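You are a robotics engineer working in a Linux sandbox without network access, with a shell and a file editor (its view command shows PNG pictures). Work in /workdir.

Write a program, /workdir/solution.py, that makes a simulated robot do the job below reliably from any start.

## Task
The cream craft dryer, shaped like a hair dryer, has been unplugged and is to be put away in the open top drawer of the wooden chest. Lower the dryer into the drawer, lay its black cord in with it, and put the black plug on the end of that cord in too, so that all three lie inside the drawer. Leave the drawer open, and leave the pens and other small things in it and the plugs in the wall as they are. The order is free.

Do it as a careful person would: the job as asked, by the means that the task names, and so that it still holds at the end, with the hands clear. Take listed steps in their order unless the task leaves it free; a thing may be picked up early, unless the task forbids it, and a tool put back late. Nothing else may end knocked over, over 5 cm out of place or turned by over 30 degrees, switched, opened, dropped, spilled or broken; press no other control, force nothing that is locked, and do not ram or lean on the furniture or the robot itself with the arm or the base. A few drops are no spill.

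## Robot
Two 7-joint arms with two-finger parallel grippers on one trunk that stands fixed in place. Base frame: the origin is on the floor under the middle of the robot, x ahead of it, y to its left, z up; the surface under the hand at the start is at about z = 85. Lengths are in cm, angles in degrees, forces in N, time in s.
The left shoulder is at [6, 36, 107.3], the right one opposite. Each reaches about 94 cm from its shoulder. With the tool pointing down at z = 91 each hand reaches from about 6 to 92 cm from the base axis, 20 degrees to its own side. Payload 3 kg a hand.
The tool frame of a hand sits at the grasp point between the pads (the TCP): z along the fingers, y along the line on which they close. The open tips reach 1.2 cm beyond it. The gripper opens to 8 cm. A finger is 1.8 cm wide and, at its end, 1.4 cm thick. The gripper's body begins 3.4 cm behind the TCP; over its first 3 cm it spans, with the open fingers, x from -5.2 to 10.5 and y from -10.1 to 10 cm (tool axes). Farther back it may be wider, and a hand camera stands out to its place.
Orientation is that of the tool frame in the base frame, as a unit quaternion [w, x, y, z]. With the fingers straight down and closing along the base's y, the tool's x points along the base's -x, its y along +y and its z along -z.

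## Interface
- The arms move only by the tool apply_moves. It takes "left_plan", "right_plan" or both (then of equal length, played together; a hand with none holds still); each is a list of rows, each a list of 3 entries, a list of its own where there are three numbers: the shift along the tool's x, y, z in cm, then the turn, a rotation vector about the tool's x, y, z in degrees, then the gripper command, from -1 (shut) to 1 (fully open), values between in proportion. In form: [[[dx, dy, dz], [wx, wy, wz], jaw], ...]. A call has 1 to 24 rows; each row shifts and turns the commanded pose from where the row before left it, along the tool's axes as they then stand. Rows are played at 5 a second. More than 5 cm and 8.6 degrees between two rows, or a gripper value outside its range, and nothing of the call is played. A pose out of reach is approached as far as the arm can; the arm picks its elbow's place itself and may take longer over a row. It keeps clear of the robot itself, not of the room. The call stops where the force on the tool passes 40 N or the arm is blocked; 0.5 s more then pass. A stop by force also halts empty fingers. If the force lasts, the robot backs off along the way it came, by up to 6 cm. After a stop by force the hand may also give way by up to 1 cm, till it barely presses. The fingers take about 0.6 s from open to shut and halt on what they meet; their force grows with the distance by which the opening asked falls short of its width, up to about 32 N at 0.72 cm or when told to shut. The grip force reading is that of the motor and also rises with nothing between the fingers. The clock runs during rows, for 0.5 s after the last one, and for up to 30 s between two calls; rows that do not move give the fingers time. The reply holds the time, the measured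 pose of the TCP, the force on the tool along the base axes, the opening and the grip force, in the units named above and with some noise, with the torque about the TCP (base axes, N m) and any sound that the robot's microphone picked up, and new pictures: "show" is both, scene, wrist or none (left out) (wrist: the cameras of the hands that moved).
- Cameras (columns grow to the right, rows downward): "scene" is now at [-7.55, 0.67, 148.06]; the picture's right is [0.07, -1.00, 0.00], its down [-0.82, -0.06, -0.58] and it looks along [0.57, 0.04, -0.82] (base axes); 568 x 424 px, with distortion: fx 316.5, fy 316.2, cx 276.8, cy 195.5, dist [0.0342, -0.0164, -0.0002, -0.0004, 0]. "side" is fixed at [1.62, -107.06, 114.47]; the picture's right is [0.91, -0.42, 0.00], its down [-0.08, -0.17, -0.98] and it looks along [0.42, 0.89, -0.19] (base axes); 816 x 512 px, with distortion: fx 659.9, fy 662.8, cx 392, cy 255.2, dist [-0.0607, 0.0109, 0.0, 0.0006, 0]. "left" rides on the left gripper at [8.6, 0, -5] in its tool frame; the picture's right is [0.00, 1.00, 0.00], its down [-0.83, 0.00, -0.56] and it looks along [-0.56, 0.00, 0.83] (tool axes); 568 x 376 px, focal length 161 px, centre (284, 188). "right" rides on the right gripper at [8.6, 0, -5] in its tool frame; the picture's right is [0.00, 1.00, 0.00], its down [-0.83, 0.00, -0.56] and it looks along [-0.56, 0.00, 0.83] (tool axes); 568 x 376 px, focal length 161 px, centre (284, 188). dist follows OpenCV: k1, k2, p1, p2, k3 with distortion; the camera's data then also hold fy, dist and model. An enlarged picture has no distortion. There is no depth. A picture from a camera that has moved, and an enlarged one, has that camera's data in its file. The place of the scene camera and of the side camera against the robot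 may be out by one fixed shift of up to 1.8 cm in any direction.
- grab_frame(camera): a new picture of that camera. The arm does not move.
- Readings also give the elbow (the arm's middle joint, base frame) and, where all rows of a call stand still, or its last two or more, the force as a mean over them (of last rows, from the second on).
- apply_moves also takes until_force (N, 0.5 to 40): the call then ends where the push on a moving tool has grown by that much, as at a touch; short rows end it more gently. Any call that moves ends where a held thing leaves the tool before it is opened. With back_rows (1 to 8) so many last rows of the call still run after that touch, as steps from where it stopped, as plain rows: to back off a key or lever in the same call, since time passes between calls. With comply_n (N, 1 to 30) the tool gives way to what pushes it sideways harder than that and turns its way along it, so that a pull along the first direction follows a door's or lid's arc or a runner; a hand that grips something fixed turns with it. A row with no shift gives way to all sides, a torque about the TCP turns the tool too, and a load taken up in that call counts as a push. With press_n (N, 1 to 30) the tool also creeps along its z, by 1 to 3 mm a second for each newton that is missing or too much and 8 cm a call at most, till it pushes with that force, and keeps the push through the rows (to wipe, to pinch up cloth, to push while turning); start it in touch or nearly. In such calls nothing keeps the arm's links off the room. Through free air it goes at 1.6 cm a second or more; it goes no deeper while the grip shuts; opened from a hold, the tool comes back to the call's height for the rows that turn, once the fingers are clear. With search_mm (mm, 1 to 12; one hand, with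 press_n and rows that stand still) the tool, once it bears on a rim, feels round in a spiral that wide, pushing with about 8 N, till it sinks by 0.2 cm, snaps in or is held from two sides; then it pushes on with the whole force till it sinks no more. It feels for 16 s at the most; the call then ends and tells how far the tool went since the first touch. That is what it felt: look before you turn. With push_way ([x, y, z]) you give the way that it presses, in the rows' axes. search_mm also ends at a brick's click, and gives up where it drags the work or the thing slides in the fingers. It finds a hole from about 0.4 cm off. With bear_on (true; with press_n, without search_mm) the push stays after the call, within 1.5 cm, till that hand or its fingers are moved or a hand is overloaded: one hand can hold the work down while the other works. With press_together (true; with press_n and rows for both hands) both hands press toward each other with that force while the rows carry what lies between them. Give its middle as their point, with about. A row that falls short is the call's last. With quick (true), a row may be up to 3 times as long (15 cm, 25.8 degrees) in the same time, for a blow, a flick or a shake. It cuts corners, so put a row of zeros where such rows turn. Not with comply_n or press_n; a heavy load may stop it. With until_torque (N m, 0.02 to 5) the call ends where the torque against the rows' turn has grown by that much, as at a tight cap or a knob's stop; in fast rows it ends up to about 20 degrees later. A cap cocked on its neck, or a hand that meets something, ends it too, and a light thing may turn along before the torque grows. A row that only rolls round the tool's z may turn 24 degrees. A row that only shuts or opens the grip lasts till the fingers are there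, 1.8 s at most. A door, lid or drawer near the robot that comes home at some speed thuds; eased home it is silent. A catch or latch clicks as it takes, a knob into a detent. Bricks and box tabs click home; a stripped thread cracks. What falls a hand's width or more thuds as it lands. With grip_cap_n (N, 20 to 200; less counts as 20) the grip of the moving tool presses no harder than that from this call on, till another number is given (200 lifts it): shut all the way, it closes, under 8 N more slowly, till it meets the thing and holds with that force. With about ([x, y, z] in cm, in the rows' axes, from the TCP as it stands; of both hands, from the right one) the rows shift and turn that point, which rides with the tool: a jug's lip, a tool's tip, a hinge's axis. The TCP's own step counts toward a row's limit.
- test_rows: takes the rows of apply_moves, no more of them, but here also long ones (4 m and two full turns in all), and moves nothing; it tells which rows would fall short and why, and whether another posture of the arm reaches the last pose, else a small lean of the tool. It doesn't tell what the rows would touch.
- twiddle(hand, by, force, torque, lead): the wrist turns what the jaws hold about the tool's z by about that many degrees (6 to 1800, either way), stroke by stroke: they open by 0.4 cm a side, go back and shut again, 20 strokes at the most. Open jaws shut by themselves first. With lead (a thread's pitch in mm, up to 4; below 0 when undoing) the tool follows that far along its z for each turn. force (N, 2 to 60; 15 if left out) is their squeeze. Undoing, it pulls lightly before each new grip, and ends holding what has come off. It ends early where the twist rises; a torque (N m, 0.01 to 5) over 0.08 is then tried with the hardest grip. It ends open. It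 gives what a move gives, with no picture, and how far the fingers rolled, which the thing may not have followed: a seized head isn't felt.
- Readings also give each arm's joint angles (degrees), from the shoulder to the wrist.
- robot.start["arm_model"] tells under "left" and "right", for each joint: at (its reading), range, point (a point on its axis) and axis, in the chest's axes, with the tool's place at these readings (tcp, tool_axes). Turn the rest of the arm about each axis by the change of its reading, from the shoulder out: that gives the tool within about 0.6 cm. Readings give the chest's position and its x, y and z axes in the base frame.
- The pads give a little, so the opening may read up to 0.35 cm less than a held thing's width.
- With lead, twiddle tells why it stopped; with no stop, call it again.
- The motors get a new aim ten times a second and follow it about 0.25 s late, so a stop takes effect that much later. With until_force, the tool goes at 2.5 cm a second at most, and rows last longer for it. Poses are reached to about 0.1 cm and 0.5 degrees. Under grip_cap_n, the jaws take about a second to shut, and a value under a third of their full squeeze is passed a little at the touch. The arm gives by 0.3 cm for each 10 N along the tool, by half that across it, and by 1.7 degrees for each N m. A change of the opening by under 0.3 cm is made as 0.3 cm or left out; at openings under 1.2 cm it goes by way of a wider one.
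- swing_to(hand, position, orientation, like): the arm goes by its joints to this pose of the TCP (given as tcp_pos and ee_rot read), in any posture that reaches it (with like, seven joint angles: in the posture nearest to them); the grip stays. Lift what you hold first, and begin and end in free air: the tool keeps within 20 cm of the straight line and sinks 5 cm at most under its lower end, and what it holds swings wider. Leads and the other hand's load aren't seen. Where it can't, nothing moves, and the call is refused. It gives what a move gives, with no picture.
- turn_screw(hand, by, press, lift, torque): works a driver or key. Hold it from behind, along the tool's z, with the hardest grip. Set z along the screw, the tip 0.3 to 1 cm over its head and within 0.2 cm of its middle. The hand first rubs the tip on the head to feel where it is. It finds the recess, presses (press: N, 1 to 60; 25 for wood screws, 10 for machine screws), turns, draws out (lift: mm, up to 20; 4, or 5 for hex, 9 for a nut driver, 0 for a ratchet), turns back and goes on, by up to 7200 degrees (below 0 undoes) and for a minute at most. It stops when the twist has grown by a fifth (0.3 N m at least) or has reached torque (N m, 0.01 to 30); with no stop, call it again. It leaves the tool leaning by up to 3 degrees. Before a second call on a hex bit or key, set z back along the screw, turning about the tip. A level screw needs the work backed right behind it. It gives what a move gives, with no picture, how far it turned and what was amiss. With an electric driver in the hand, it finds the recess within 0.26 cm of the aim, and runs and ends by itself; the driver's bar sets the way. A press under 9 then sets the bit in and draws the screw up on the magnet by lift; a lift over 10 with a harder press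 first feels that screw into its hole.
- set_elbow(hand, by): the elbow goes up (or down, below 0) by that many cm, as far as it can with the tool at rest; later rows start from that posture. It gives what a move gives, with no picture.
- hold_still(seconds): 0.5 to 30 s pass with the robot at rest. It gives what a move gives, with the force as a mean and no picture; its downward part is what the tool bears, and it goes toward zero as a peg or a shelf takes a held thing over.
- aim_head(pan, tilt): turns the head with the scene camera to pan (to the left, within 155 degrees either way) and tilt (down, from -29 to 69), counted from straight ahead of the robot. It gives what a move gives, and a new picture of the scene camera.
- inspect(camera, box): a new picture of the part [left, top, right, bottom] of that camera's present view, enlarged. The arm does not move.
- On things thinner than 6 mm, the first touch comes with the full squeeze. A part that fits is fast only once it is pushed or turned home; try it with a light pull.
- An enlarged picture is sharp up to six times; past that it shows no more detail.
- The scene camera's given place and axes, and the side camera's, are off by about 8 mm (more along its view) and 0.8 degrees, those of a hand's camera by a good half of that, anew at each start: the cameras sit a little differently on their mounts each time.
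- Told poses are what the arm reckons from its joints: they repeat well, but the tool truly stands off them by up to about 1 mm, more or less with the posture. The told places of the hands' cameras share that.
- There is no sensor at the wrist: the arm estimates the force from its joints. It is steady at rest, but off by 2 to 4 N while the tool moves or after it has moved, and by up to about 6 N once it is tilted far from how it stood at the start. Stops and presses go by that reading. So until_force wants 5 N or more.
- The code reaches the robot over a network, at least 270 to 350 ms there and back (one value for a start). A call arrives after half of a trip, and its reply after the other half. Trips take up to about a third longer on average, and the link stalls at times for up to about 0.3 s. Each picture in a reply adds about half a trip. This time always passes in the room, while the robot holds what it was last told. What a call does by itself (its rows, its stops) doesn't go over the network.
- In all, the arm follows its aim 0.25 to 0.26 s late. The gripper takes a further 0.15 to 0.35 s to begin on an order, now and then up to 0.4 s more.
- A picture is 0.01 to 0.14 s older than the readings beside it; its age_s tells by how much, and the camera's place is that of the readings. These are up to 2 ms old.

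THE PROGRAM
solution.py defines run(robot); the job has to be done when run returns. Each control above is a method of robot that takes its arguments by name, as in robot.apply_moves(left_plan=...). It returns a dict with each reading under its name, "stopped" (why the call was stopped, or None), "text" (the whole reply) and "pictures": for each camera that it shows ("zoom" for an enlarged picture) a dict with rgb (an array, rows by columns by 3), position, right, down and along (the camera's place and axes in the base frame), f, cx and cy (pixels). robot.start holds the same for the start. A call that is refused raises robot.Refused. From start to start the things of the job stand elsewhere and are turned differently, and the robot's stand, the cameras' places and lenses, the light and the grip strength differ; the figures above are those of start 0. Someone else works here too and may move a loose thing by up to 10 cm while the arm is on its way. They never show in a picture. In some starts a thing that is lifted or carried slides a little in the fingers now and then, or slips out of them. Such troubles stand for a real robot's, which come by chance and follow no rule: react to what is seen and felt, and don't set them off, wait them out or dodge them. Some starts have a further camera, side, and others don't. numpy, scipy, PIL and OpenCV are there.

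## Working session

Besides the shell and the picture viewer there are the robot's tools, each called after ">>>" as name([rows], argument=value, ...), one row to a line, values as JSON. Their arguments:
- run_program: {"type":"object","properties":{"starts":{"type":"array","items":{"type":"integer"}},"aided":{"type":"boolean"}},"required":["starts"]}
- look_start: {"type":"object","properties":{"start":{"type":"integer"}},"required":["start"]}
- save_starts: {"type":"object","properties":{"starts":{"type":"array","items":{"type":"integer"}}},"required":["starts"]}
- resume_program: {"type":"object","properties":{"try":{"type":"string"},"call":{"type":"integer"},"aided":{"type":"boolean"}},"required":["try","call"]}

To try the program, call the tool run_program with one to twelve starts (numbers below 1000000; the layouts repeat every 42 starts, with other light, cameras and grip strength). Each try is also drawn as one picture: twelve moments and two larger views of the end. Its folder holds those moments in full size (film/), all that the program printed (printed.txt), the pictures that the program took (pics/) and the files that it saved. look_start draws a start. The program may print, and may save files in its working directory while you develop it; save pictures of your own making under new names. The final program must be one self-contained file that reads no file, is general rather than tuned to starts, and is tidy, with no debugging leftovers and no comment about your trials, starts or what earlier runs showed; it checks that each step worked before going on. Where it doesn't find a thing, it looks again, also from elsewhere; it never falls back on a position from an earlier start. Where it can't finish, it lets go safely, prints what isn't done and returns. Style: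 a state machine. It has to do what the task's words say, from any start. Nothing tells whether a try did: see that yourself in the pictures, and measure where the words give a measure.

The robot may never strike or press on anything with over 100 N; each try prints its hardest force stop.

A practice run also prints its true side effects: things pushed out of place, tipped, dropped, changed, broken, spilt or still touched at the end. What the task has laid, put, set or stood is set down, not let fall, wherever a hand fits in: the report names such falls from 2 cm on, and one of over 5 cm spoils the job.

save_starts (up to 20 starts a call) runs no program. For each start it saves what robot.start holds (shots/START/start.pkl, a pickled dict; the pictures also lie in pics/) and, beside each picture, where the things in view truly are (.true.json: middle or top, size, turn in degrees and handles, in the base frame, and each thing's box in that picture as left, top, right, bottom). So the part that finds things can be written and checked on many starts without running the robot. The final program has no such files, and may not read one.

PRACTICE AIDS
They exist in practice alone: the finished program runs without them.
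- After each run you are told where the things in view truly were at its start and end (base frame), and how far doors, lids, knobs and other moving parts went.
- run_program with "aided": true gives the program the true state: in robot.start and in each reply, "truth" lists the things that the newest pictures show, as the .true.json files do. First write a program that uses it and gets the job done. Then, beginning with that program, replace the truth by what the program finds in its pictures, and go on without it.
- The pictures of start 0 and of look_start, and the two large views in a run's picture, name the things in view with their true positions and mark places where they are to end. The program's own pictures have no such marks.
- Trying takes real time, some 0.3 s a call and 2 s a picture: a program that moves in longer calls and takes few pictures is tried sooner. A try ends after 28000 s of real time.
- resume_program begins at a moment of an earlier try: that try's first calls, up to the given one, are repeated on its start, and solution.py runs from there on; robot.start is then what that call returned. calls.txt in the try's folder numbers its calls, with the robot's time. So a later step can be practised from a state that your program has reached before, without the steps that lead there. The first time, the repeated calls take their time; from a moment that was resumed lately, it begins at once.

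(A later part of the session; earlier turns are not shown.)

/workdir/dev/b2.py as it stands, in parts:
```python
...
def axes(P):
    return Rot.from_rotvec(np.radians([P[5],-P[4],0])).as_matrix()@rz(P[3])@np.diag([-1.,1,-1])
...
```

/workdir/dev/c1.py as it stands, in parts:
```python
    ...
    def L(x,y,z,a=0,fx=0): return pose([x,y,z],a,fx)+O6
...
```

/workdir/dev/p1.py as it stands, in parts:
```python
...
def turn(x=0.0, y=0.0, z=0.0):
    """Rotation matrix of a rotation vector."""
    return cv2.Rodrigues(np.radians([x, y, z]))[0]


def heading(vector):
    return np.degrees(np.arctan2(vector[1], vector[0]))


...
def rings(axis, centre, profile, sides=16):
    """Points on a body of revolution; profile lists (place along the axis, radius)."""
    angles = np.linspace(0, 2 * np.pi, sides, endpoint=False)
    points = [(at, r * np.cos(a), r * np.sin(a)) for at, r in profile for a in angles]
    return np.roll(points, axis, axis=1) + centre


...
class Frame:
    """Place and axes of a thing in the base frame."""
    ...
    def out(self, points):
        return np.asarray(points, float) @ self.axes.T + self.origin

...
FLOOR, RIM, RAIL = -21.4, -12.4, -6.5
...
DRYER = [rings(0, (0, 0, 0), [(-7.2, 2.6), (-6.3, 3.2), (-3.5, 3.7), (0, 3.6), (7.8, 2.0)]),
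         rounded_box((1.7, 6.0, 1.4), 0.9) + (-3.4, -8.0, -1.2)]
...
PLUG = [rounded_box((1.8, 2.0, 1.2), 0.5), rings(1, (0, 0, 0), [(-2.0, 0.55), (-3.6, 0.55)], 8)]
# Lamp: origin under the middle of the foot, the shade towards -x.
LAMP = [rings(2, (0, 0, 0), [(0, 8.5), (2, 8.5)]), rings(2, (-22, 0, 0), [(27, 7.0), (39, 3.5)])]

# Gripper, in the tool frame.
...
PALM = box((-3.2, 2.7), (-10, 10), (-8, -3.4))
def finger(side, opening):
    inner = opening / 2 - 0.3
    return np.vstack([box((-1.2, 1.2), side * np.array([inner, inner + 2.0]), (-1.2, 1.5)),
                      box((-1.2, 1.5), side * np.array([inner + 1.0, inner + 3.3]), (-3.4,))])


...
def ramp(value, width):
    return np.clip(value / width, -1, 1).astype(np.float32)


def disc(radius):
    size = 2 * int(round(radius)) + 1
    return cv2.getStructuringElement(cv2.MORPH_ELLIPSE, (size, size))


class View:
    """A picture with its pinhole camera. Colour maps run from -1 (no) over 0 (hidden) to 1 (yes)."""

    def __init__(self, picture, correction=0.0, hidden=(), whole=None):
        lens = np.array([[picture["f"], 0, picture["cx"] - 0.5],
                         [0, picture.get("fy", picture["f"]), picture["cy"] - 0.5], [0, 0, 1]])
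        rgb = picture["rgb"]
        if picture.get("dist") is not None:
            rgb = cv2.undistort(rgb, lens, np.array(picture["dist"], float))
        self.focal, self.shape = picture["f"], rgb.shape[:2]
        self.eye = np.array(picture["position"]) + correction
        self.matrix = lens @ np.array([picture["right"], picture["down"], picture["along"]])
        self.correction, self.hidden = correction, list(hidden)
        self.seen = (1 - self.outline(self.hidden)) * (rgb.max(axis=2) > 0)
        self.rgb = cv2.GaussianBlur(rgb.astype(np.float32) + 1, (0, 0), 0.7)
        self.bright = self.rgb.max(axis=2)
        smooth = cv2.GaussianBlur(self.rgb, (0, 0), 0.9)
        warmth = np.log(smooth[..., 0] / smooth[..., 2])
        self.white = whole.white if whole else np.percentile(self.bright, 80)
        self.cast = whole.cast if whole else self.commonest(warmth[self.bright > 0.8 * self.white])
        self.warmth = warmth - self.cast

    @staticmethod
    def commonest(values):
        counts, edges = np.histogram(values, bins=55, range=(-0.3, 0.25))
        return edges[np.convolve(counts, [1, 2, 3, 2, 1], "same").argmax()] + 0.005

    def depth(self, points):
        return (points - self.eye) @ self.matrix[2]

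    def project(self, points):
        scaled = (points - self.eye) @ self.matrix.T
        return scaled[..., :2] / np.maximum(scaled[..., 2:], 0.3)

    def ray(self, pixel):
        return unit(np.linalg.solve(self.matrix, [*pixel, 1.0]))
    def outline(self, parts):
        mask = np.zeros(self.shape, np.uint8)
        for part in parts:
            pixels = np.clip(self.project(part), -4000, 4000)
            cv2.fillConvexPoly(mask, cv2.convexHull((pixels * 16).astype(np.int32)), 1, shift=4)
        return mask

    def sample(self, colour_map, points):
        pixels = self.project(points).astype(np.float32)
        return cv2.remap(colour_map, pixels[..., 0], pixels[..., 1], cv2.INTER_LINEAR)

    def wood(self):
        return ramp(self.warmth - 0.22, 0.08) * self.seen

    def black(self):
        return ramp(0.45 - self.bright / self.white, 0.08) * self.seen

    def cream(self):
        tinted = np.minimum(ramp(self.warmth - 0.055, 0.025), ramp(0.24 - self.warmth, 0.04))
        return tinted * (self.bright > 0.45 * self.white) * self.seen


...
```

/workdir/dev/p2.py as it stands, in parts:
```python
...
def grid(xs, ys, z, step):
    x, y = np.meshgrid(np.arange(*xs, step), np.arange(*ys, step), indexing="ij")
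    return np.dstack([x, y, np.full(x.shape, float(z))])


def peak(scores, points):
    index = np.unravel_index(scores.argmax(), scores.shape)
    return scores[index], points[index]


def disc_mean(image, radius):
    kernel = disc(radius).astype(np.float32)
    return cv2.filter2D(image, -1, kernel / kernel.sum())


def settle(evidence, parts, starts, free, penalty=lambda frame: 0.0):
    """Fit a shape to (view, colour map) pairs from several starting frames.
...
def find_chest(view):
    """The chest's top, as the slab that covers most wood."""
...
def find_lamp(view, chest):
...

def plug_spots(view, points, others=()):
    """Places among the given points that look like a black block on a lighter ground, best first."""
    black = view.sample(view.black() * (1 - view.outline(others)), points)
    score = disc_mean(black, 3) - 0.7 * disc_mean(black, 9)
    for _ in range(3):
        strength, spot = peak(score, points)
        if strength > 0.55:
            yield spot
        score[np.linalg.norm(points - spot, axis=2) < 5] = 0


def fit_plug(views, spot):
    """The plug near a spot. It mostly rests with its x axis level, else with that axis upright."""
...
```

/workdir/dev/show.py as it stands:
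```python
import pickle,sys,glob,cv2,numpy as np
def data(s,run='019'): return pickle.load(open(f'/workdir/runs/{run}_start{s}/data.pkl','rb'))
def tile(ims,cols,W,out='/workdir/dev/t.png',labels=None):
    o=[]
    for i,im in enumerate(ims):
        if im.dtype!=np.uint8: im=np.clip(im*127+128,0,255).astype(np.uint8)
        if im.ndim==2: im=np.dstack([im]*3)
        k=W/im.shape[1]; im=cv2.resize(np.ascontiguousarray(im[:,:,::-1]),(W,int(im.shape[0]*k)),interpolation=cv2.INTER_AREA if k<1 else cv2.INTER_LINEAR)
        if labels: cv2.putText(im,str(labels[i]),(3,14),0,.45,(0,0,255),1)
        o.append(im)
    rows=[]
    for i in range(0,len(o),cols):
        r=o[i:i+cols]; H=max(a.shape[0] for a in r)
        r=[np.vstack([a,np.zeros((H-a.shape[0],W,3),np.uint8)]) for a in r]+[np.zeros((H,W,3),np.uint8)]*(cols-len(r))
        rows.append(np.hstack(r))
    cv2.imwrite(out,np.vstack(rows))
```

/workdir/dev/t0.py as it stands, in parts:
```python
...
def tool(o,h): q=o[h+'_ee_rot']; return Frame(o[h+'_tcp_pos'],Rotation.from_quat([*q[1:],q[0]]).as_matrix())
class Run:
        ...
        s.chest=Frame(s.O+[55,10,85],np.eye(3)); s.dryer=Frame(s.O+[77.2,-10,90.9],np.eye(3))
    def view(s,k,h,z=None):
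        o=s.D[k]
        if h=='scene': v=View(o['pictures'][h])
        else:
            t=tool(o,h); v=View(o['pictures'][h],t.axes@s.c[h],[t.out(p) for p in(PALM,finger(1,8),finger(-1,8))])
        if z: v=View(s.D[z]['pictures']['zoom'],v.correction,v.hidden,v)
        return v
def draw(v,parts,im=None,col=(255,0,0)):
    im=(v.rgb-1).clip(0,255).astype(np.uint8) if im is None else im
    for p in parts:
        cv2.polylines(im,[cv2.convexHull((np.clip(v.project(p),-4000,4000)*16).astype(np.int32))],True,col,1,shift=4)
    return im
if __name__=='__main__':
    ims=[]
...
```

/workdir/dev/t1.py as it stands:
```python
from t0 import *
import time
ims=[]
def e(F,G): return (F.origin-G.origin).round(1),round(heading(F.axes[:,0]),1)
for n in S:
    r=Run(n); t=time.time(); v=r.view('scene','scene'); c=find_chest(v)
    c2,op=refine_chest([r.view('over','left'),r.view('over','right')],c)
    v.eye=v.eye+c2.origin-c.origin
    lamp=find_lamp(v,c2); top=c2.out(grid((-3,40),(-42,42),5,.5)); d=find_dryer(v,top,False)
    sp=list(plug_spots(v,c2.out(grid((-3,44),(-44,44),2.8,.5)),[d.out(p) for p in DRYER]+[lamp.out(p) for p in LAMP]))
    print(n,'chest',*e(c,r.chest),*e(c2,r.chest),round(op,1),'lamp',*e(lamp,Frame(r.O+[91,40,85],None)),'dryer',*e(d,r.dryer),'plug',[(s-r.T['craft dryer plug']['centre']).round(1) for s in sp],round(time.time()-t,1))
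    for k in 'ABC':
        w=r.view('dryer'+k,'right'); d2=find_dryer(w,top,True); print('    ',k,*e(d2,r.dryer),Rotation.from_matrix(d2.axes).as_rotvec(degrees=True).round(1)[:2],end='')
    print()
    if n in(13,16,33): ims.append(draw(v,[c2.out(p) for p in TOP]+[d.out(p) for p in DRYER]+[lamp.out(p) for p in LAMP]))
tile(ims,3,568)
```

```bash
cd /workdir/dev; python3 - <<'EOF'
s=open('p1.py').read()
a=s.index('class View'); b=s.index('    def depth')
s=s[:a]+'''class View:
    """A picture with its pinhole camera. Colour maps run from -1 (no) over 0 (hidden) to 1 (yes).

    tone is the camera's (white level, colour cast); without one it is guessed from the picture.
    """

    def __init__(self, picture, shift=0.0, hidden=(), tone=None):
        lens = np.array([[picture["f"], 0, picture["cx"] - 0.5],
                         [0, picture.get("fy", picture["f"]), picture["cy"] - 0.5], [0, 0, 1]])
        rgb = picture["rgb"]
        if picture.get("dist") is not None:
            rgb = cv2.undistort(rgb, lens, np.array(picture["dist"], float))
        self.focal, self.shape = picture["f"], rgb.shape[:2]
        self.eye = np.array(picture["position"]) + shift
        self.matrix = lens @ np.array([picture["right"], picture["down"], picture["along"]])
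        self.seen = (1 - self.outline(hidden)) * (rgb.max(axis=2) > 0)
        self.rgb = cv2.GaussianBlur(rgb.astype(np.float32) + 1, (0, 0), 0.7)
        self.bright = self.rgb.max(axis=2)
        smooth = cv2.GaussianBlur(self.rgb, (0, 0), 0.9)
        self.warmth = np.log(smooth[..., 0] / smooth[..., 2])
        self.white, self.cast = tone or (np.percentile(self.bright, 80), np.median(self.warmth))

    def balance(self, grey_points):
        """Take the colour cast from points on a grey surface; returns the camera's tone."""
        self.cast = np.median(self.sample(self.warmth, grey_points)[self.sample(self.seen, grey_points) > 0])
        return self.white, self.cast

'''+s[b:]
s=s.replace("ramp(self.warmth - 0.22, 0.08)","ramp(self.warmth - self.cast - 0.22, 0.08)")
s=s.replace("        tinted = np.minimum(ramp(self.warmth - 0.055, 0.025), ramp(0.24 - self.warmth, 0.04))","        tint = self.warmth - self.cast\n        tinted = np.minimum(ramp(tint - 0.045, 0.025), ramp(0.24 - tint, 0.04))")
open('p1.py','w').write(s)
s=open('t0.py').read()
a=s.index('    def view'); b=s.index('def draw')
s=s[:a]+'''        s.tone={}; s.shift=0
        s.shift=s.chest.origin-find_chest(s.view('scene','scene')).origin
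        for k,h in(('scene','scene'),('over','left'),('over','right')): s.tone[h]=s.view(k,h).balance(s.chest.out(grid((-15,-2),(-30,30),FLOOR,1)))
    def view(s,k,h,z=None):
        o=s.D[k]; pic=s.D[z]['pictures']['zoom'] if z else o['pictures'][h]
        if z: 
            pic=dict(pic); w=s.__dict__.get('W',284); a=w/pic['rgb'].shape[1]; pic['rgb']=cv2.resize(pic['rgb'],None,fx=a,fy=a,interpolation=cv2.INTER_AREA)
            for q in('f','cx','cy'): pic[q]*=a
        if h=='scene': return View(pic,s.shift,(),s.tone.get(h))
        t=tool(o,h); return View(pic,t.axes@s.c[h],[t.out(p) for p in(PALM,finger(1,8),finger(-1,8))],s.tone.get(h))
'''+s[b:s.index("if __name__")]
open('t0.py','w').write(s)
s=open('t1.py').read().replace("v=r.view('scene','scene'); c=find_chest(v)","v=r.view('scene','scene'); v.eye=v.eye-r.shift; c=find_chest(v)"); open('t1.py','w').write(s)
EOF
python3 t1.py
```

```text
4 chest [ 1.5 -0.3  0. ] -0.6 [ 0.1 -0.3  0. ] -0.1 25.9 lamp [-0.2 -0.7  0. ] -117.7 dryer [ 1.2 -0.6 -0.9] -4.7 plug [array([-0.3, -0.4,  0.9])] 1.4
     A [ 0.  -0.1  0.2] -0.6 [ 0.7 -1.8]     B [-0.  -0.   0.2] -0.3 [0.7 0.4]     C [-0.1  0.   0.2] -0.6 [-0.4 -2.2]
5 chest [-0.3 -0.4  0. ] 0.3 [ 0.2 -0.5  0. ] 0.1 25.9 lamp [-1.2 -1.8  0. ] -121.0 dryer [ 1.3 -0.1 -0.9] -1.1 plug [array([ 0.4, -0.3,  0.7]), array([  3.5, -43.3,   0.7])] 1.5
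     A [0.3 0.  0.1] -0.1 [ 0.6 -1.9]     B [ 0.2 -0.  -0.1] -0.2 [-0.3 -1.7]     C [0.1 0.2 0.5] -0.6 [-0.5 -3.8]
6 chest [ 0.6 -0.8  0. ] 0.6 [ 0.1 -0.   0. ] 0.5 26.0 lamp [-2.4 -1.5  0. ] -123.5 dryer [ 1.4  0.5 -0.9] -2.3 plug [array([-0.7, -0.1,  0.9])] 1.3
     A [ 0.1 -0.   0.1] -0.1 [ 0.1 -1.6]     B [-0.1 -0.   0.1] -0.1 [-0.3 -0.6]     C [-0.  -0.   0.1] -0.3 [-0.5 -2.4]
9 chest [-0.6  0.   0. ] -0.0 [ 0.2 -0.1  0. ] 0.1 26.1 lamp [-2.2 -2.3  0. ] -125.0 dryer [ 1.1 -0.4 -0.9] -2.3 plug [array([-0.6, -1.3,  0.8])] 1.2
     A [ 0.1  0.1 -0.1] -0.2 [ 0.6 -1.9]     B [ 0.1  0.1 -0.1] -0.3 [-0.1 -1.3]     C [0.  0.1 0. ] -0.7 [-1.4 -5. ]
13 chest [0.9 2.3 0. ] 0.6 [-0.1  0.5  0. ] -0.0 25.9 lamp [-0.5  1.1  0. ] -127.1 dryer [ 1.6  0.5 -0.9] -0.0 plug [array([1.2, 1.7, 0.9])] 1.3
     A [-0.   0.2  0. ] -0.3 [ 0.3 -2.5]     B [-0.1  0.2  0.1] 0.2 [ 0.2 -0.3]     C [-0.2  0.1  0. ] 0.3 [ 0.2 -1.2]
16 chest [ 0.4 -0.5  0. ] -0.9 [ 0.2 -0.5  0. ] -0.3 26.0 lamp [-1.2 -2.1  0. ] -124.4 dryer [ 0.8 -0.8 -0.9] -2.7 plug [array([-2. , -0.7,  1. ])] 1.2
     A [0.1 0.  0.2] -0.7 [ 1.6 -1.4]     B [ 0. -0.  0.] -1.0 [-0.8 -1.1]     C [-0.  -0.   0.2] -1.1 [-0.9 -4.8]
19 chest [2.1 0.9 0. ] -0.6 [ 0. -0.  0.] 0.1 26.0 lamp [-0.7 -0.8  0. ] -116.0 dryer [ 1.2  0.1 -0.9] 0.1 plug [array([2.2, 0.7, 0.7]), array([-2.8,  0.1,  0.7]), array([-28.8, -15.4,   0.7])] 1.3
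     A [0.2 0.2 0.1] -0.5 [ 1.6 -2.3]     B [0.2 0.1 0.1] -0.4 [ 1.  -1.2]     C [0.  0.1 0.1] -0.2 [ 0.1 -2.6]
26 chest [-2.2  2.5  0. ] -0.1 [0.4 0.4 0. ] 0.1 26.2 lamp [-2.6 -3.1  0. ] -128.2 dryer [ 0.9 -0.3 -0.9] -1.9 plug [array([-1.6, -0.9,  0.9])] 1.3
     A [0.1 0.1 0.2] -0.4 [ 1.3 -2. ]     B [0.1 0.1 0.1] -0.3 [ 0.4 -0.2]     C [-0.   0.1  0.2] -0.2 [-0.1 -3.2]
30 chest [ 0.  -0.9  0. ] -0.1 [ 0.2 -0.4  0. ] -0.2 26.0 lamp [-2.1 -2.7  0. ] -130.0 dryer [ 0.9 -0.6 -0.9] -2.4 plug [array([ 0.6, -1.3,  0.6])] 1.5
     A [0.2 0.1 0.2] -0.2 [ 0.8 -0.8]     B [ 0.1 -0.  -0. ] -0.5 [-0.7 -1.4]     C [ 0.  -0.1  0. ] -0.2 [-0.7 -4.2]
33 chest [ 0.4 -1.   0. ] -0.3 [0.2 0.2 0. ] 0.1 25.9 lamp [-1.8 -1.3  0. ] -127.3 dryer [ 1.4  0.1 -0.9] -2.3 plug [array([-0.1,  0.6,  0.7])] 1.4
     A [0.1 0.1 0.1] 0.3 [ 0.6 -1.8]     B [ 0.1 -0.   0.1] 0.1 [ 0.  -0.4]     C [-0.  -0.1  0.2] 0.6 [ 0.1 -2.1]
```

```bash
cd /workdir/dev; cat > t3.py <<'EOF'
from t0 import *
ims=[]
for n in (13,16,33):
    r=Run(n); v=r.view('scene','scene'); lamp=find_lamp(v,r.chest)
    im=draw(v,[lamp.out(p) for p in LAMP]); im=draw(v,[Frame(r.O+[91,40,85],np.eye(3)).out(p) for p in LAMP],im,(0,255,0)); ims+=[im[:220,60:360],v.black()[:220,60:360]]
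    print(r.T.get('desk lamp'))
ims.append(cv2.imread('../runs/019_start13/pics/000_side.png')[:,:,::-1][:300,200:610]) if glob.glob('../runs/019_start13/pics/000_side.png') else None
ims.append(cv2.imread('../start0/pics/000_side.png')[:,:,::-1][:300,200:610])
tile(ims,4,420)
EOF
python3 t3.py
```

```text
{'name': 'desk lamp', 'centre': [80.9, 40.0, 107.8], 'size': [17.0, 37.4, 45.6], 'yaw': -90.0, 'tilt': 0, 'foot_top_z': [85.0, 130.6]}
{'name': 'desk lamp', 'centre': [80.9, 45.0, 107.8], 'size': [17.0, 37.4, 45.6], 'yaw': -90.0, 'tilt': 0, 'foot_top_z': [85.0, 130.6]}
{'name': 'desk lamp', 'centre': [80.9, 40.0, 107.8], 'size': [17.0, 37.4, 45.6], 'yaw': -90.0, 'tilt': 0, 'foot_top_z': [85.0, 130.6]}
```

View /workdir/dev/t.png

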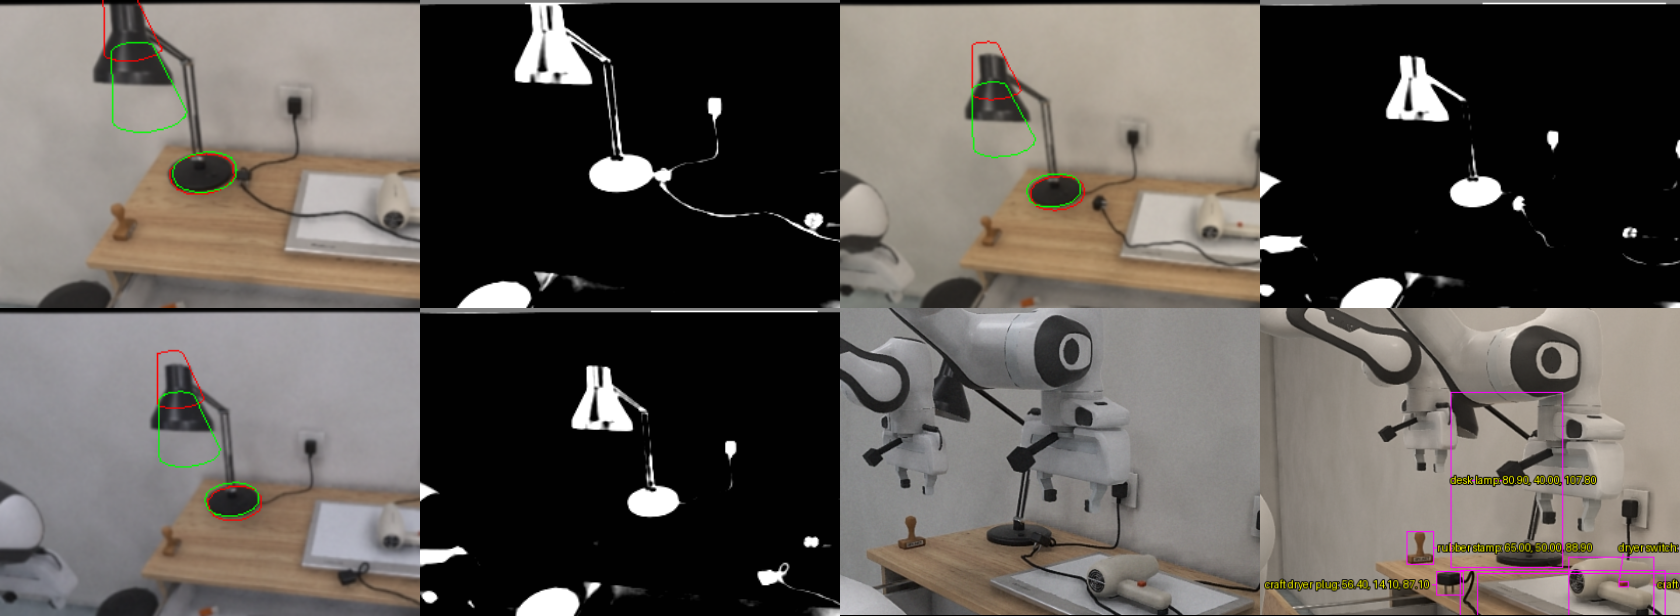

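```bash
cd /workdir/dev; python3 - <<'EOF'
s=open('p1.py').read()
s=s.replace("LAMP = [rings(2, (0, 0, 0), [(0, 8.5), (2, 8.5)]), rings(2, (-22, 0, 0), [(27, 7.0), (39, 3.5)])]","""LAMP = [rings(2, (0, 0, 0), [(0, 8.5), (2, 8.5)]),
        rings(2, (0, 0, 0), [(0, 7.0), (11, 2.0)]) @ turn(y=15).T + (-22, 0, 33.5)]""")
open('p1.py','w').write(s)
EOF
cat > t4.py <<'EOF'
from t0 import *
import time
ims=[];L=[]
np.set_printoptions(precision=1,suppress=True,linewidth=200)
for n in S:
    r=Run(n); v=r.view('scene','scene'); lamp=find_lamp(v,r.chest); t=r.T['craft dryer plug']
    print(n,'lamp',lamp.origin-r.O-[91,40,85],round(heading(lamp.axes[:,0])),'true',t['yaw'],t['tilt'])
    for k,h,z in(('scene','scene','scene_plug'),('plug8','left','plug8z'),('plug4','left','plug4z')):
        t0=time.time(); w=r.view(k,h,z); c=np.array(t['centre']); pts=grid((c[0]-6,c[0]+6),(c[1]-6,c[1]+6),87.8,.5)
        sp=next(plug_spots(r.view(k,h),pts)); P,f=fit_plug([w],sp)
        err=[P.out([0,0,s*.95])-c for s in(1,-1)]; err=min(err,key=np.linalg.norm)
        print('   ',k,'err',err,'xhead+90 %.0f'%((heading(P.axes[:,0])+90-t['yaw']+90)%180-90),'xrise %.0f'%np.degrees(np.arcsin(abs(P.axes[2,0]))),'tilt %.0f'%np.degrees(np.arccos(abs(P.axes[2,2]))),'fill %.2f'%f,'%.1fs'%(time.time()-t0))
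        im=(np.dstack([w.black()]*3)*30+w.rgb*.8+30).clip(0,255).astype(np.uint8); ims.append(draw(w,[P.out(p) for p in PLUG],im)); L.append(f'{n} {k}')
tile(ims,6,280,labels=L)
EOF
python3 t4.py
```

```text
4 lamp [1.3 0.6 0. ] -1 true -14.0 28
    scene err [-0.1  0.5 -0.3] xhead+90 -81 xrise 7 tilt 33 fill 0.94 0.6s
    plug8 err [ 0.1 -0.3 -0.6] xhead+90 90 xrise 0 tilt 28 fill 0.95 0.6s
    plug4 err [ 0.1 -0.3 -0.4] xhead+90 90 xrise 1 tilt 29 fill 0.98 0.6s
5 lamp [-1.  -0.7  0. ] 0 true 165.0 17
    scene err [-0.1  0.5 -0.5] xhead+90 82 xrise 5 tilt 19 fill 0.91 0.8s
    plug8 err [ 0.  -0.3 -0.6] xhead+90 -89 xrise 0 tilt 20 fill 0.64 0.9s
    plug4 err [ 0.  -0.3 -0.3] xhead+90 -89 xrise 0 tilt 20 fill 0.89 0.9s
6 lamp [-2.  -0.4  0. ] 1 true 86.0 30
    scene err [-0.5  0.3 -0.4] xhead+90 -82 xrise 3 tilt 34 fill 0.60 0.7s
    plug8 err [ 0.1  0.3 -0.9] xhead+90 -87 xrise 5 tilt 50 fill 0.63 0.7s
    plug4 err [ 2.6  0.  -2.9] xhead+90 -75 xrise 0 tilt 36 fill -0.08 0.8s
9 lamp [-0.9 -1.2  0. ] 2 true -1.0 26
    scene err [-0.6 -0.6 -0.3] xhead+90 -85 xrise 10 tilt 27 fill 0.88 0.7s
    plug8 err [-0.  -0.3 -0.7] xhead+90 -89 xrise 0 tilt 23 fill 0.97 0.7s
    plug4 err [-0.  -0.2 -0.5] xhead+90 -89 xrise 1 tilt 25 fill 0.94 0.7s
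13 lamp [0.2 1.  0. ] 0 true 89.0 30
    scene err [ 1.4  1.1 -0.5] xhead+90 -52 xrise 16 tilt 23 fill 0.64 0.7s
    plug8 err [-3.4  2.6  2.7] xhead+90 -6 xrise 11 tilt 39 fill 0.87 0.7s
    plug4 err [ 1.5  0.5 -0.6] xhead+90 19 xrise 14 tilt 15 fill 0.37 0.8s
16 lamp [-0.7 -1.3  0. ] 0 true 77.0 88
    scene err [-1.4  0.8  1. ] xhead+90 17 xrise 77 tilt 86 fill 0.79 0.8s
    plug8 err [ 0.7  0.2 -0.7] xhead+90 -57 xrise 87 tilt 87 fill 0.83 0.8s
    plug4 err [ 0.7  0.3 -0.6] xhead+90 4 xrise 1 tilt 82 fill 0.78 0.8s
19 lamp [ 0.1 -0.2  0. ] -1 true -102.0 4
    scene err [2.1 1.1 0.5] xhead+90 -89 xrise 1 tilt 1 fill 0.92 0.8s
    plug8 err [ 0.6  0.2 -0.7] xhead+90 90 xrise 3 tilt 4 fill 0.83 0.8s
    plug4 err [ 0.7  0.  -0.4] xhead+90 89 xrise 2 tilt 6 fill 0.67 0.8s
26 lamp [-2.3 -3.1  0. ] 2 true 158.0 29
    scene err [-0.4 -0.4  1.1] xhead+90 76 xrise 2 tilt 36 fill 0.78 0.8s
    plug8 err [-0.2 -0.2 -0.6] xhead+90 -90 xrise 0 tilt 26 fill 0.94 0.9s
    plug4 err [-0.1 -0.3 -0.3] xhead+90 -88 xrise 2 tilt 28 fill 0.98 0.8s
30 lamp [-1.2 -1.2  0. ] 2 true -149.0 98
    scene err [ 1.4 -0.8  0.1] xhead+90 87 xrise 2 tilt 19 fill 0.86 0.8s
    plug8 err [ 0.2 -0.2 -0.3] xhead+90 -69 xrise 83 tilt 86 fill 0.89 0.8s
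    plug4 err [ 0.3 -0.3 -0.4] xhead+90 -77 xrise 82 tilt 84 fill 0.87 0.9s
33 lamp [-0.9 -0.8  0. ] 0 true 26.0 2
    scene err [-0.1 -0.1 -0.4] xhead+90 86 xrise 10 tilt 13 fill 0.92 1.1s
    plug8 err [ 0.3 -0.3 -0.4] xhead+90 -89 xrise 1 tilt 7 fill 0.97 1.0s
    plug4 err [ 0.2 -0.3 -0.2] xhead+90 -89 xrise 0 tilt 5 fill 0.97 0.8s
```

View /workdir/dev/t.png

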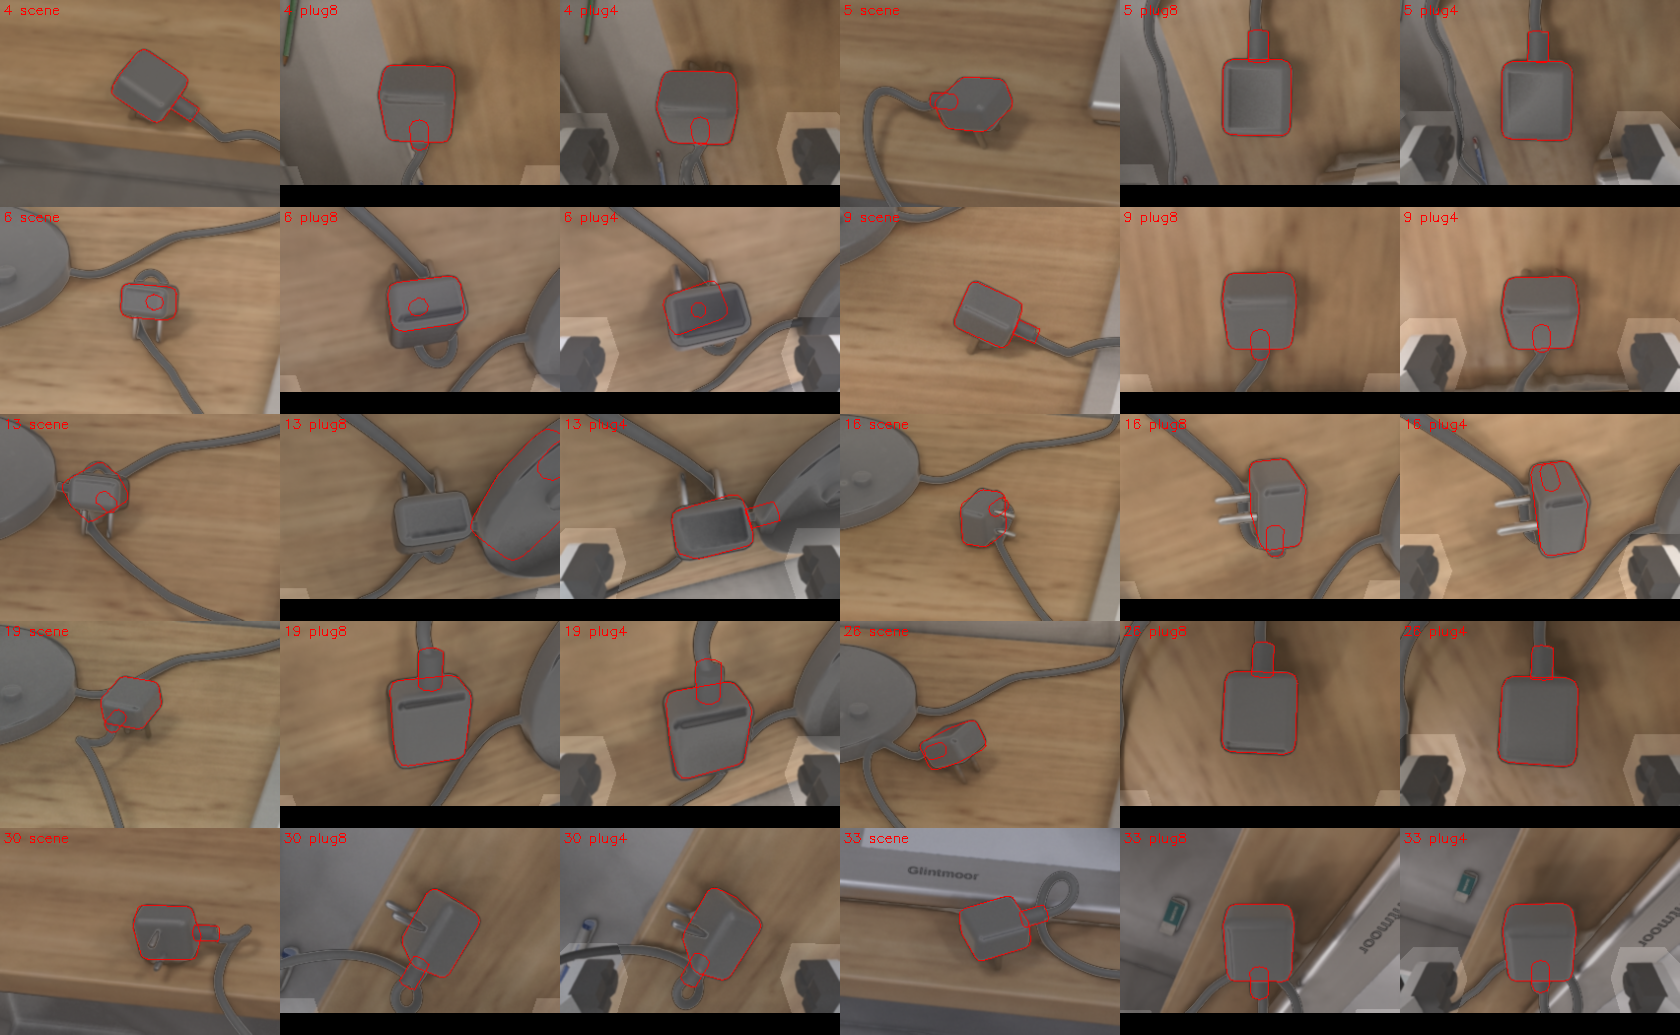

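```bash
cd /workdir/dev; python3 - <<'EOF'
s=open('p2.py').read()
a=s.index('def plug_spots')
s=s[:a]+'''def darker(bright, radius):
    """Colour map of dark things too small to hold a disc of this radius in pixels."""
    ground = cv2.morphologyEx(bright, cv2.MORPH_CLOSE, disc(radius))
    return ramp(0.62 - bright / np.maximum(ground, 1), 0.1)


def plug_spots(view, points, others=()):
    """Places among the given points that look like a black block on a lighter ground, best first."""
    free = view.sample((view.seen * (1 - view.outline(others))).astype(np.float32), points)
    black = darker(view.sample(view.bright, points), 7) * free
    score = disc_mean(black, 3)
    for _ in range(3):
        strength, spot = peak(score, points)
        if strength > 0.4:
            yield spot
        score[np.linalg.norm(points - spot, axis=2) < 5] = 0


def fit_plug(views, spot):
    """The plug near a spot. It mostly rests with its x axis level, else with that axis upright."""
    def penalty(frame):
        rise = frame.axes[2, 0] ** 2
        return 3 * rise * (1 - rise) + 0.1 * rise + 0.3 * max(abs(frame.origin[2] - spot[2]) - 2, 0) ** 2

    rests = (turn(x=10), turn(x=60), turn(y=90))
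    starts = [Frame(spot, turn(z=yaw) @ rest) for yaw in range(0, 360, 30) for rest in rests]
    evidence = [(view, darker(view.bright, 3 * view.focal / view.depth(spot)) * view.seen) for view in views]
    return settle(evidence, PLUG, starts, (0.6, 0.6, 0.6, 15, 15, 15), penalty)
'''
open('p2.py','w').write(s)
EOF
cat > t4.py <<'EOF'
from t0 import *
import time
ims=[];L=[]
np.set_printoptions(precision=1,suppress=True,linewidth=200)
def rep(k,P,f,t):
    c=np.array(t['centre']); err=min([P.out([0,0,s*.95])-c for s in(1,-1)],key=np.linalg.norm)
    print(' |',k,err,'h%.0f'%((heading(P.axes[:,0])-t['yaw']+90)%180-90),'r%.0f'%np.degrees(np.arcsin(abs(P.axes[2,0]))),'t%.0f'%np.degrees(np.arccos(abs(P.axes[2,2]))),'f%.2f'%f,end='')
for n in S:
    r=Run(n); t=r.T['craft dryer plug']; t['yaw']+=90
    print(n,'t',t['tilt'],end=''); V=[]
    for k,h,z in(('scene','scene','scene_plug'),('plug8','left','plug8z'),('plug4','left','plug4z')):
        w=r.view(k,h,z); c=np.array(t['centre']); pts=r.chest.out(grid((-3,44),(-44,44),2.8,.5))
        sp=list(plug_spots(r.view(k,h),pts,[r.dryer.out(p) for p in DRYER]))
        if len(sp)!=1: print(' spots',[(q-c) for q in sp],end='')
        sp=min(sp,key=lambda q:np.linalg.norm(q-c)); P,f=fit_plug([w],sp); rep(k[-1],P,f,t)
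        V.append((w,P))
        if len(V)>1:
            for u,Q in V[:-1]: u.eye=u.eye+P.origin-Q.origin; Q.origin=P.origin.copy()
            J,f=fit_plug([u for u,_ in V],P.origin); rep('J',J,f,t)
        im=(np.dstack([darker(w.bright,3*w.focal/w.depth(sp))]*3)*30+w.rgb*.8+30).clip(0,255).astype(np.uint8); im=draw(w,[P.out(p) for p in PLUG],im)
        if len(V)>1: im=draw(w,[J.out(p) for p in PLUG],im,(0,255,0))
        ims.append(im); L.append(f'{n} {k}')
    print()
tile(ims,6,280,labels=L)
EOF
time python3 t4.py
```

```text
4 t 28 | e [-1.3 -0.   0.8] h-78 r6 t38 f0.96 | 8 [ 0.1 -0.2 -0.4] h90 r1 t27 f0.98 | J [ 0.1 -0.2 -0.4] h-90 r1 t27 f0.95 | 4 [ 0.1 -0.2 -0.2] h89 r0 t30 f0.95 | J [ 0.1 -0.2 -0.3] h-90 r1 t26 f0.95
5 t 17 spots [array([-1.3,  0.2,  0.7]), array([  2.7, -42.8,   0.7]), array([30.2, 20.2,  0.7])] | e [-1.1  0.1  0.4] h85 r0 t18 f0.91 | 8 [ 0.1 -0.2 -0.3] h-88 r2 t19 f0.98 | J [ 0.1 -0.1 -0.3] h-90 r1 t16 f0.93 | 4 [ 0.1 -0.2 -0.2] h-89 r0 t18 f0.98 | J [ 0.1 -0.2 -0.2] h-90 r1 t16 f0.95
6 t 30 | e [-0.4  0.9  0.9] h-28 r5 t83 f0.65 spots [array([-0.2,  0.1,  0.9]), array([ 6.8, 17.6,  0.9]), array([12.8, 24.6,  0.9])] | 8 [ 0.5  0.2 -0.4] h89 r6 t21 f0.90 | J [-0.4 -0.8  0.7] h-30 r4 t85 f0.69 spots [array([-0.2,  0.1,  0.9]), array([ 6.8, 17.6,  0.9]), array([ 9.8, 21.6,  0.9])] | 4 [-0.3  0.2 -0.3] h-85 r4 t49 f0.94 | J [-0.   0.1 -0.2] h-89 r5 t26 f0.82
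9 t 26 | e [-1.8 -0.9  0.6] h-85 r7 t30 f0.93 spots [array([-0.3, -0.7,  0.8]), array([-1.3, -6.2,  0.8])] | 8 [ 0.  -0.1 -0.4] h-90 r0 t24 f0.98 | J [-0.1 -0.1 -0.4] h-88 r3 t27 f0.93 spots [array([-0.3, -0.7,  0.8]), array([-1.3, -5.7,  0.8])] | 4 [-0.  -0.1 -0.3] h-89 r1 t25 f0.98 | J [-0.  -0.1 -0.3] h-89 r2 t25 f0.94
13 t 30 | e [ 1.3  1.2 -0.6] h48 r1 t14 f0.67 spots [array([-0.2,  0.2,  0.9]), array([ 3.8, 12.7,  0.9])] | 8 [-0.3  0.8  0.5] h42 r3 t15 f0.55 | J [0.4 0.4 0.3] h-45 r11 t17 f0.70 spots [array([ 0.8, -0.3,  0.9]), array([ 3.3, 12.2,  0.9]), array([ 6.8, 16.2,  0.9])] | 4 [-4.   0.4  1.8] h77 r3 t22 f0.53 | J [-3.7  0.5  1.9] h70 r2 t22 f0.64
16 t 88 spots [array([-2.2, -0.1,  1. ]), array([-21.7, -46.1,   1. ])] | e [-1.2  0.5  0.6] h-5 r6 t76 f0.78 spots [array([ 6.8, 16.4,  1. ]), array([0.8, 0.4, 1. ])] | 8 [0.5 0.7 0.7] h-80 r1 t3 f0.81 | J [0.4 0.7 0.5] h-77 r2 t4 f0.82 spots [array([ 8.3, 18.4,  1. ]), array([-0.2,  0.9,  1. ])] | 4 [-0.  -0.  -0.1] h-5 r6 t88 f0.90 | J [-0.2 -0.1  0.2] h-3 r6 t76 f0.80
19 t 4 spots [array([-1.3,  0.1,  0.7]), array([-24.3, -47.9,   0.7]), array([-28.8, -14.9,   0.7])] | e [-0.7 -0.1  0.4] h-90 r6 t10 f0.91 spots [array([-0.8,  0.1,  0.7]), array([ 4.2, 14.6,  0.7])] | 8 [ 0.2  0.1 -0.2] h89 r1 t4 f0.96 | J [ 0.2  0.1 -0.2] h90 r0 t2 f0.93 spots [array([1.2, 0.6, 0.7]), array([ 5.2, 16.1,  0.7]), array([ 7.7, 20.6,  0.7])] | 4 [ 0.2  0.  -0.1] h89 r0 t2 f0.96 | J [ 0.2  0.  -0.1] h89 r0 t3 f0.94
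26 t 29 | e [-0.7 -0.5  1.3] h-78 r10 t31 f0.88 spots [array([-0.5,  0.2,  0.9]), array([-12.5, -10.8,   0.9])] | 8 [-0.  -0.1 -0.3] h-89 r3 t25 f0.98 | J [-0.1 -0.2 -0.2] h90 r1 t32 f0.95 spots [array([-0.5, -0.3,  0.9]), array([-11. ,  -9.8,   0.9]), array([-1. , -9.3,  0.9])] | 4 [-0.1 -0.2 -0.2] h-89 r2 t27 f0.99 | J [-0.2 -0.2 -0.1] h-90 r1 t31 f0.96
30 t 98 spots [array([-1.2, -1.9,  0.6]), array([32.3,  9.1,  0.6]), array([  5.8, -52.9,   0.6])] | e [-0.9 -1.2  0.1] h83 r1 t13 f0.84 spots [array([0.8, 0.1, 0.6]), array([38.8, 11.1,  0.6]), array([33.8, 10.1,  0.6])] | 8 [ 0.1 -0.2 -0.1] h-81 r83 t84 f0.93 | J [ 0.2 -0.2 -0.2] h-73 r83 t85 f0.88 spots [array([ 1.3, -0.9,  0.6]), array([20.8,  8.1,  0.6])] | 4 [ 0.  -0.1 -0. ] h-84 r84 t85 f0.92 | J [ 0.1 -0.2 -0.1] h-79 r83 t84 f0.89
33 t 2 spots [array([-1.3, -0.1,  0.7]), array([ 14.7, -22.1,   0.7])] | e [-0.8 -0.1  0.2] h88 r8 t11 f0.95 spots [array([-0.3, -0.1,  0.7]), array([ 15.2, -28.6,   0.7]), array([  5.2, -24.6,   0.7])] | 8 [0.2 0.6 1.1] h-89 r4 t11 f0.84 | J [-0.   0.6  1.2] h-90 r3 t7 f0.91 | 4 [0.1 0.3 0.2] h89 r2 t4 f0.92 | J [0.1 0.2 0.3] h-90 r0 t6 f0.91
real	1m6.305s
user	1m5.531s
sys	0m0.554s
```

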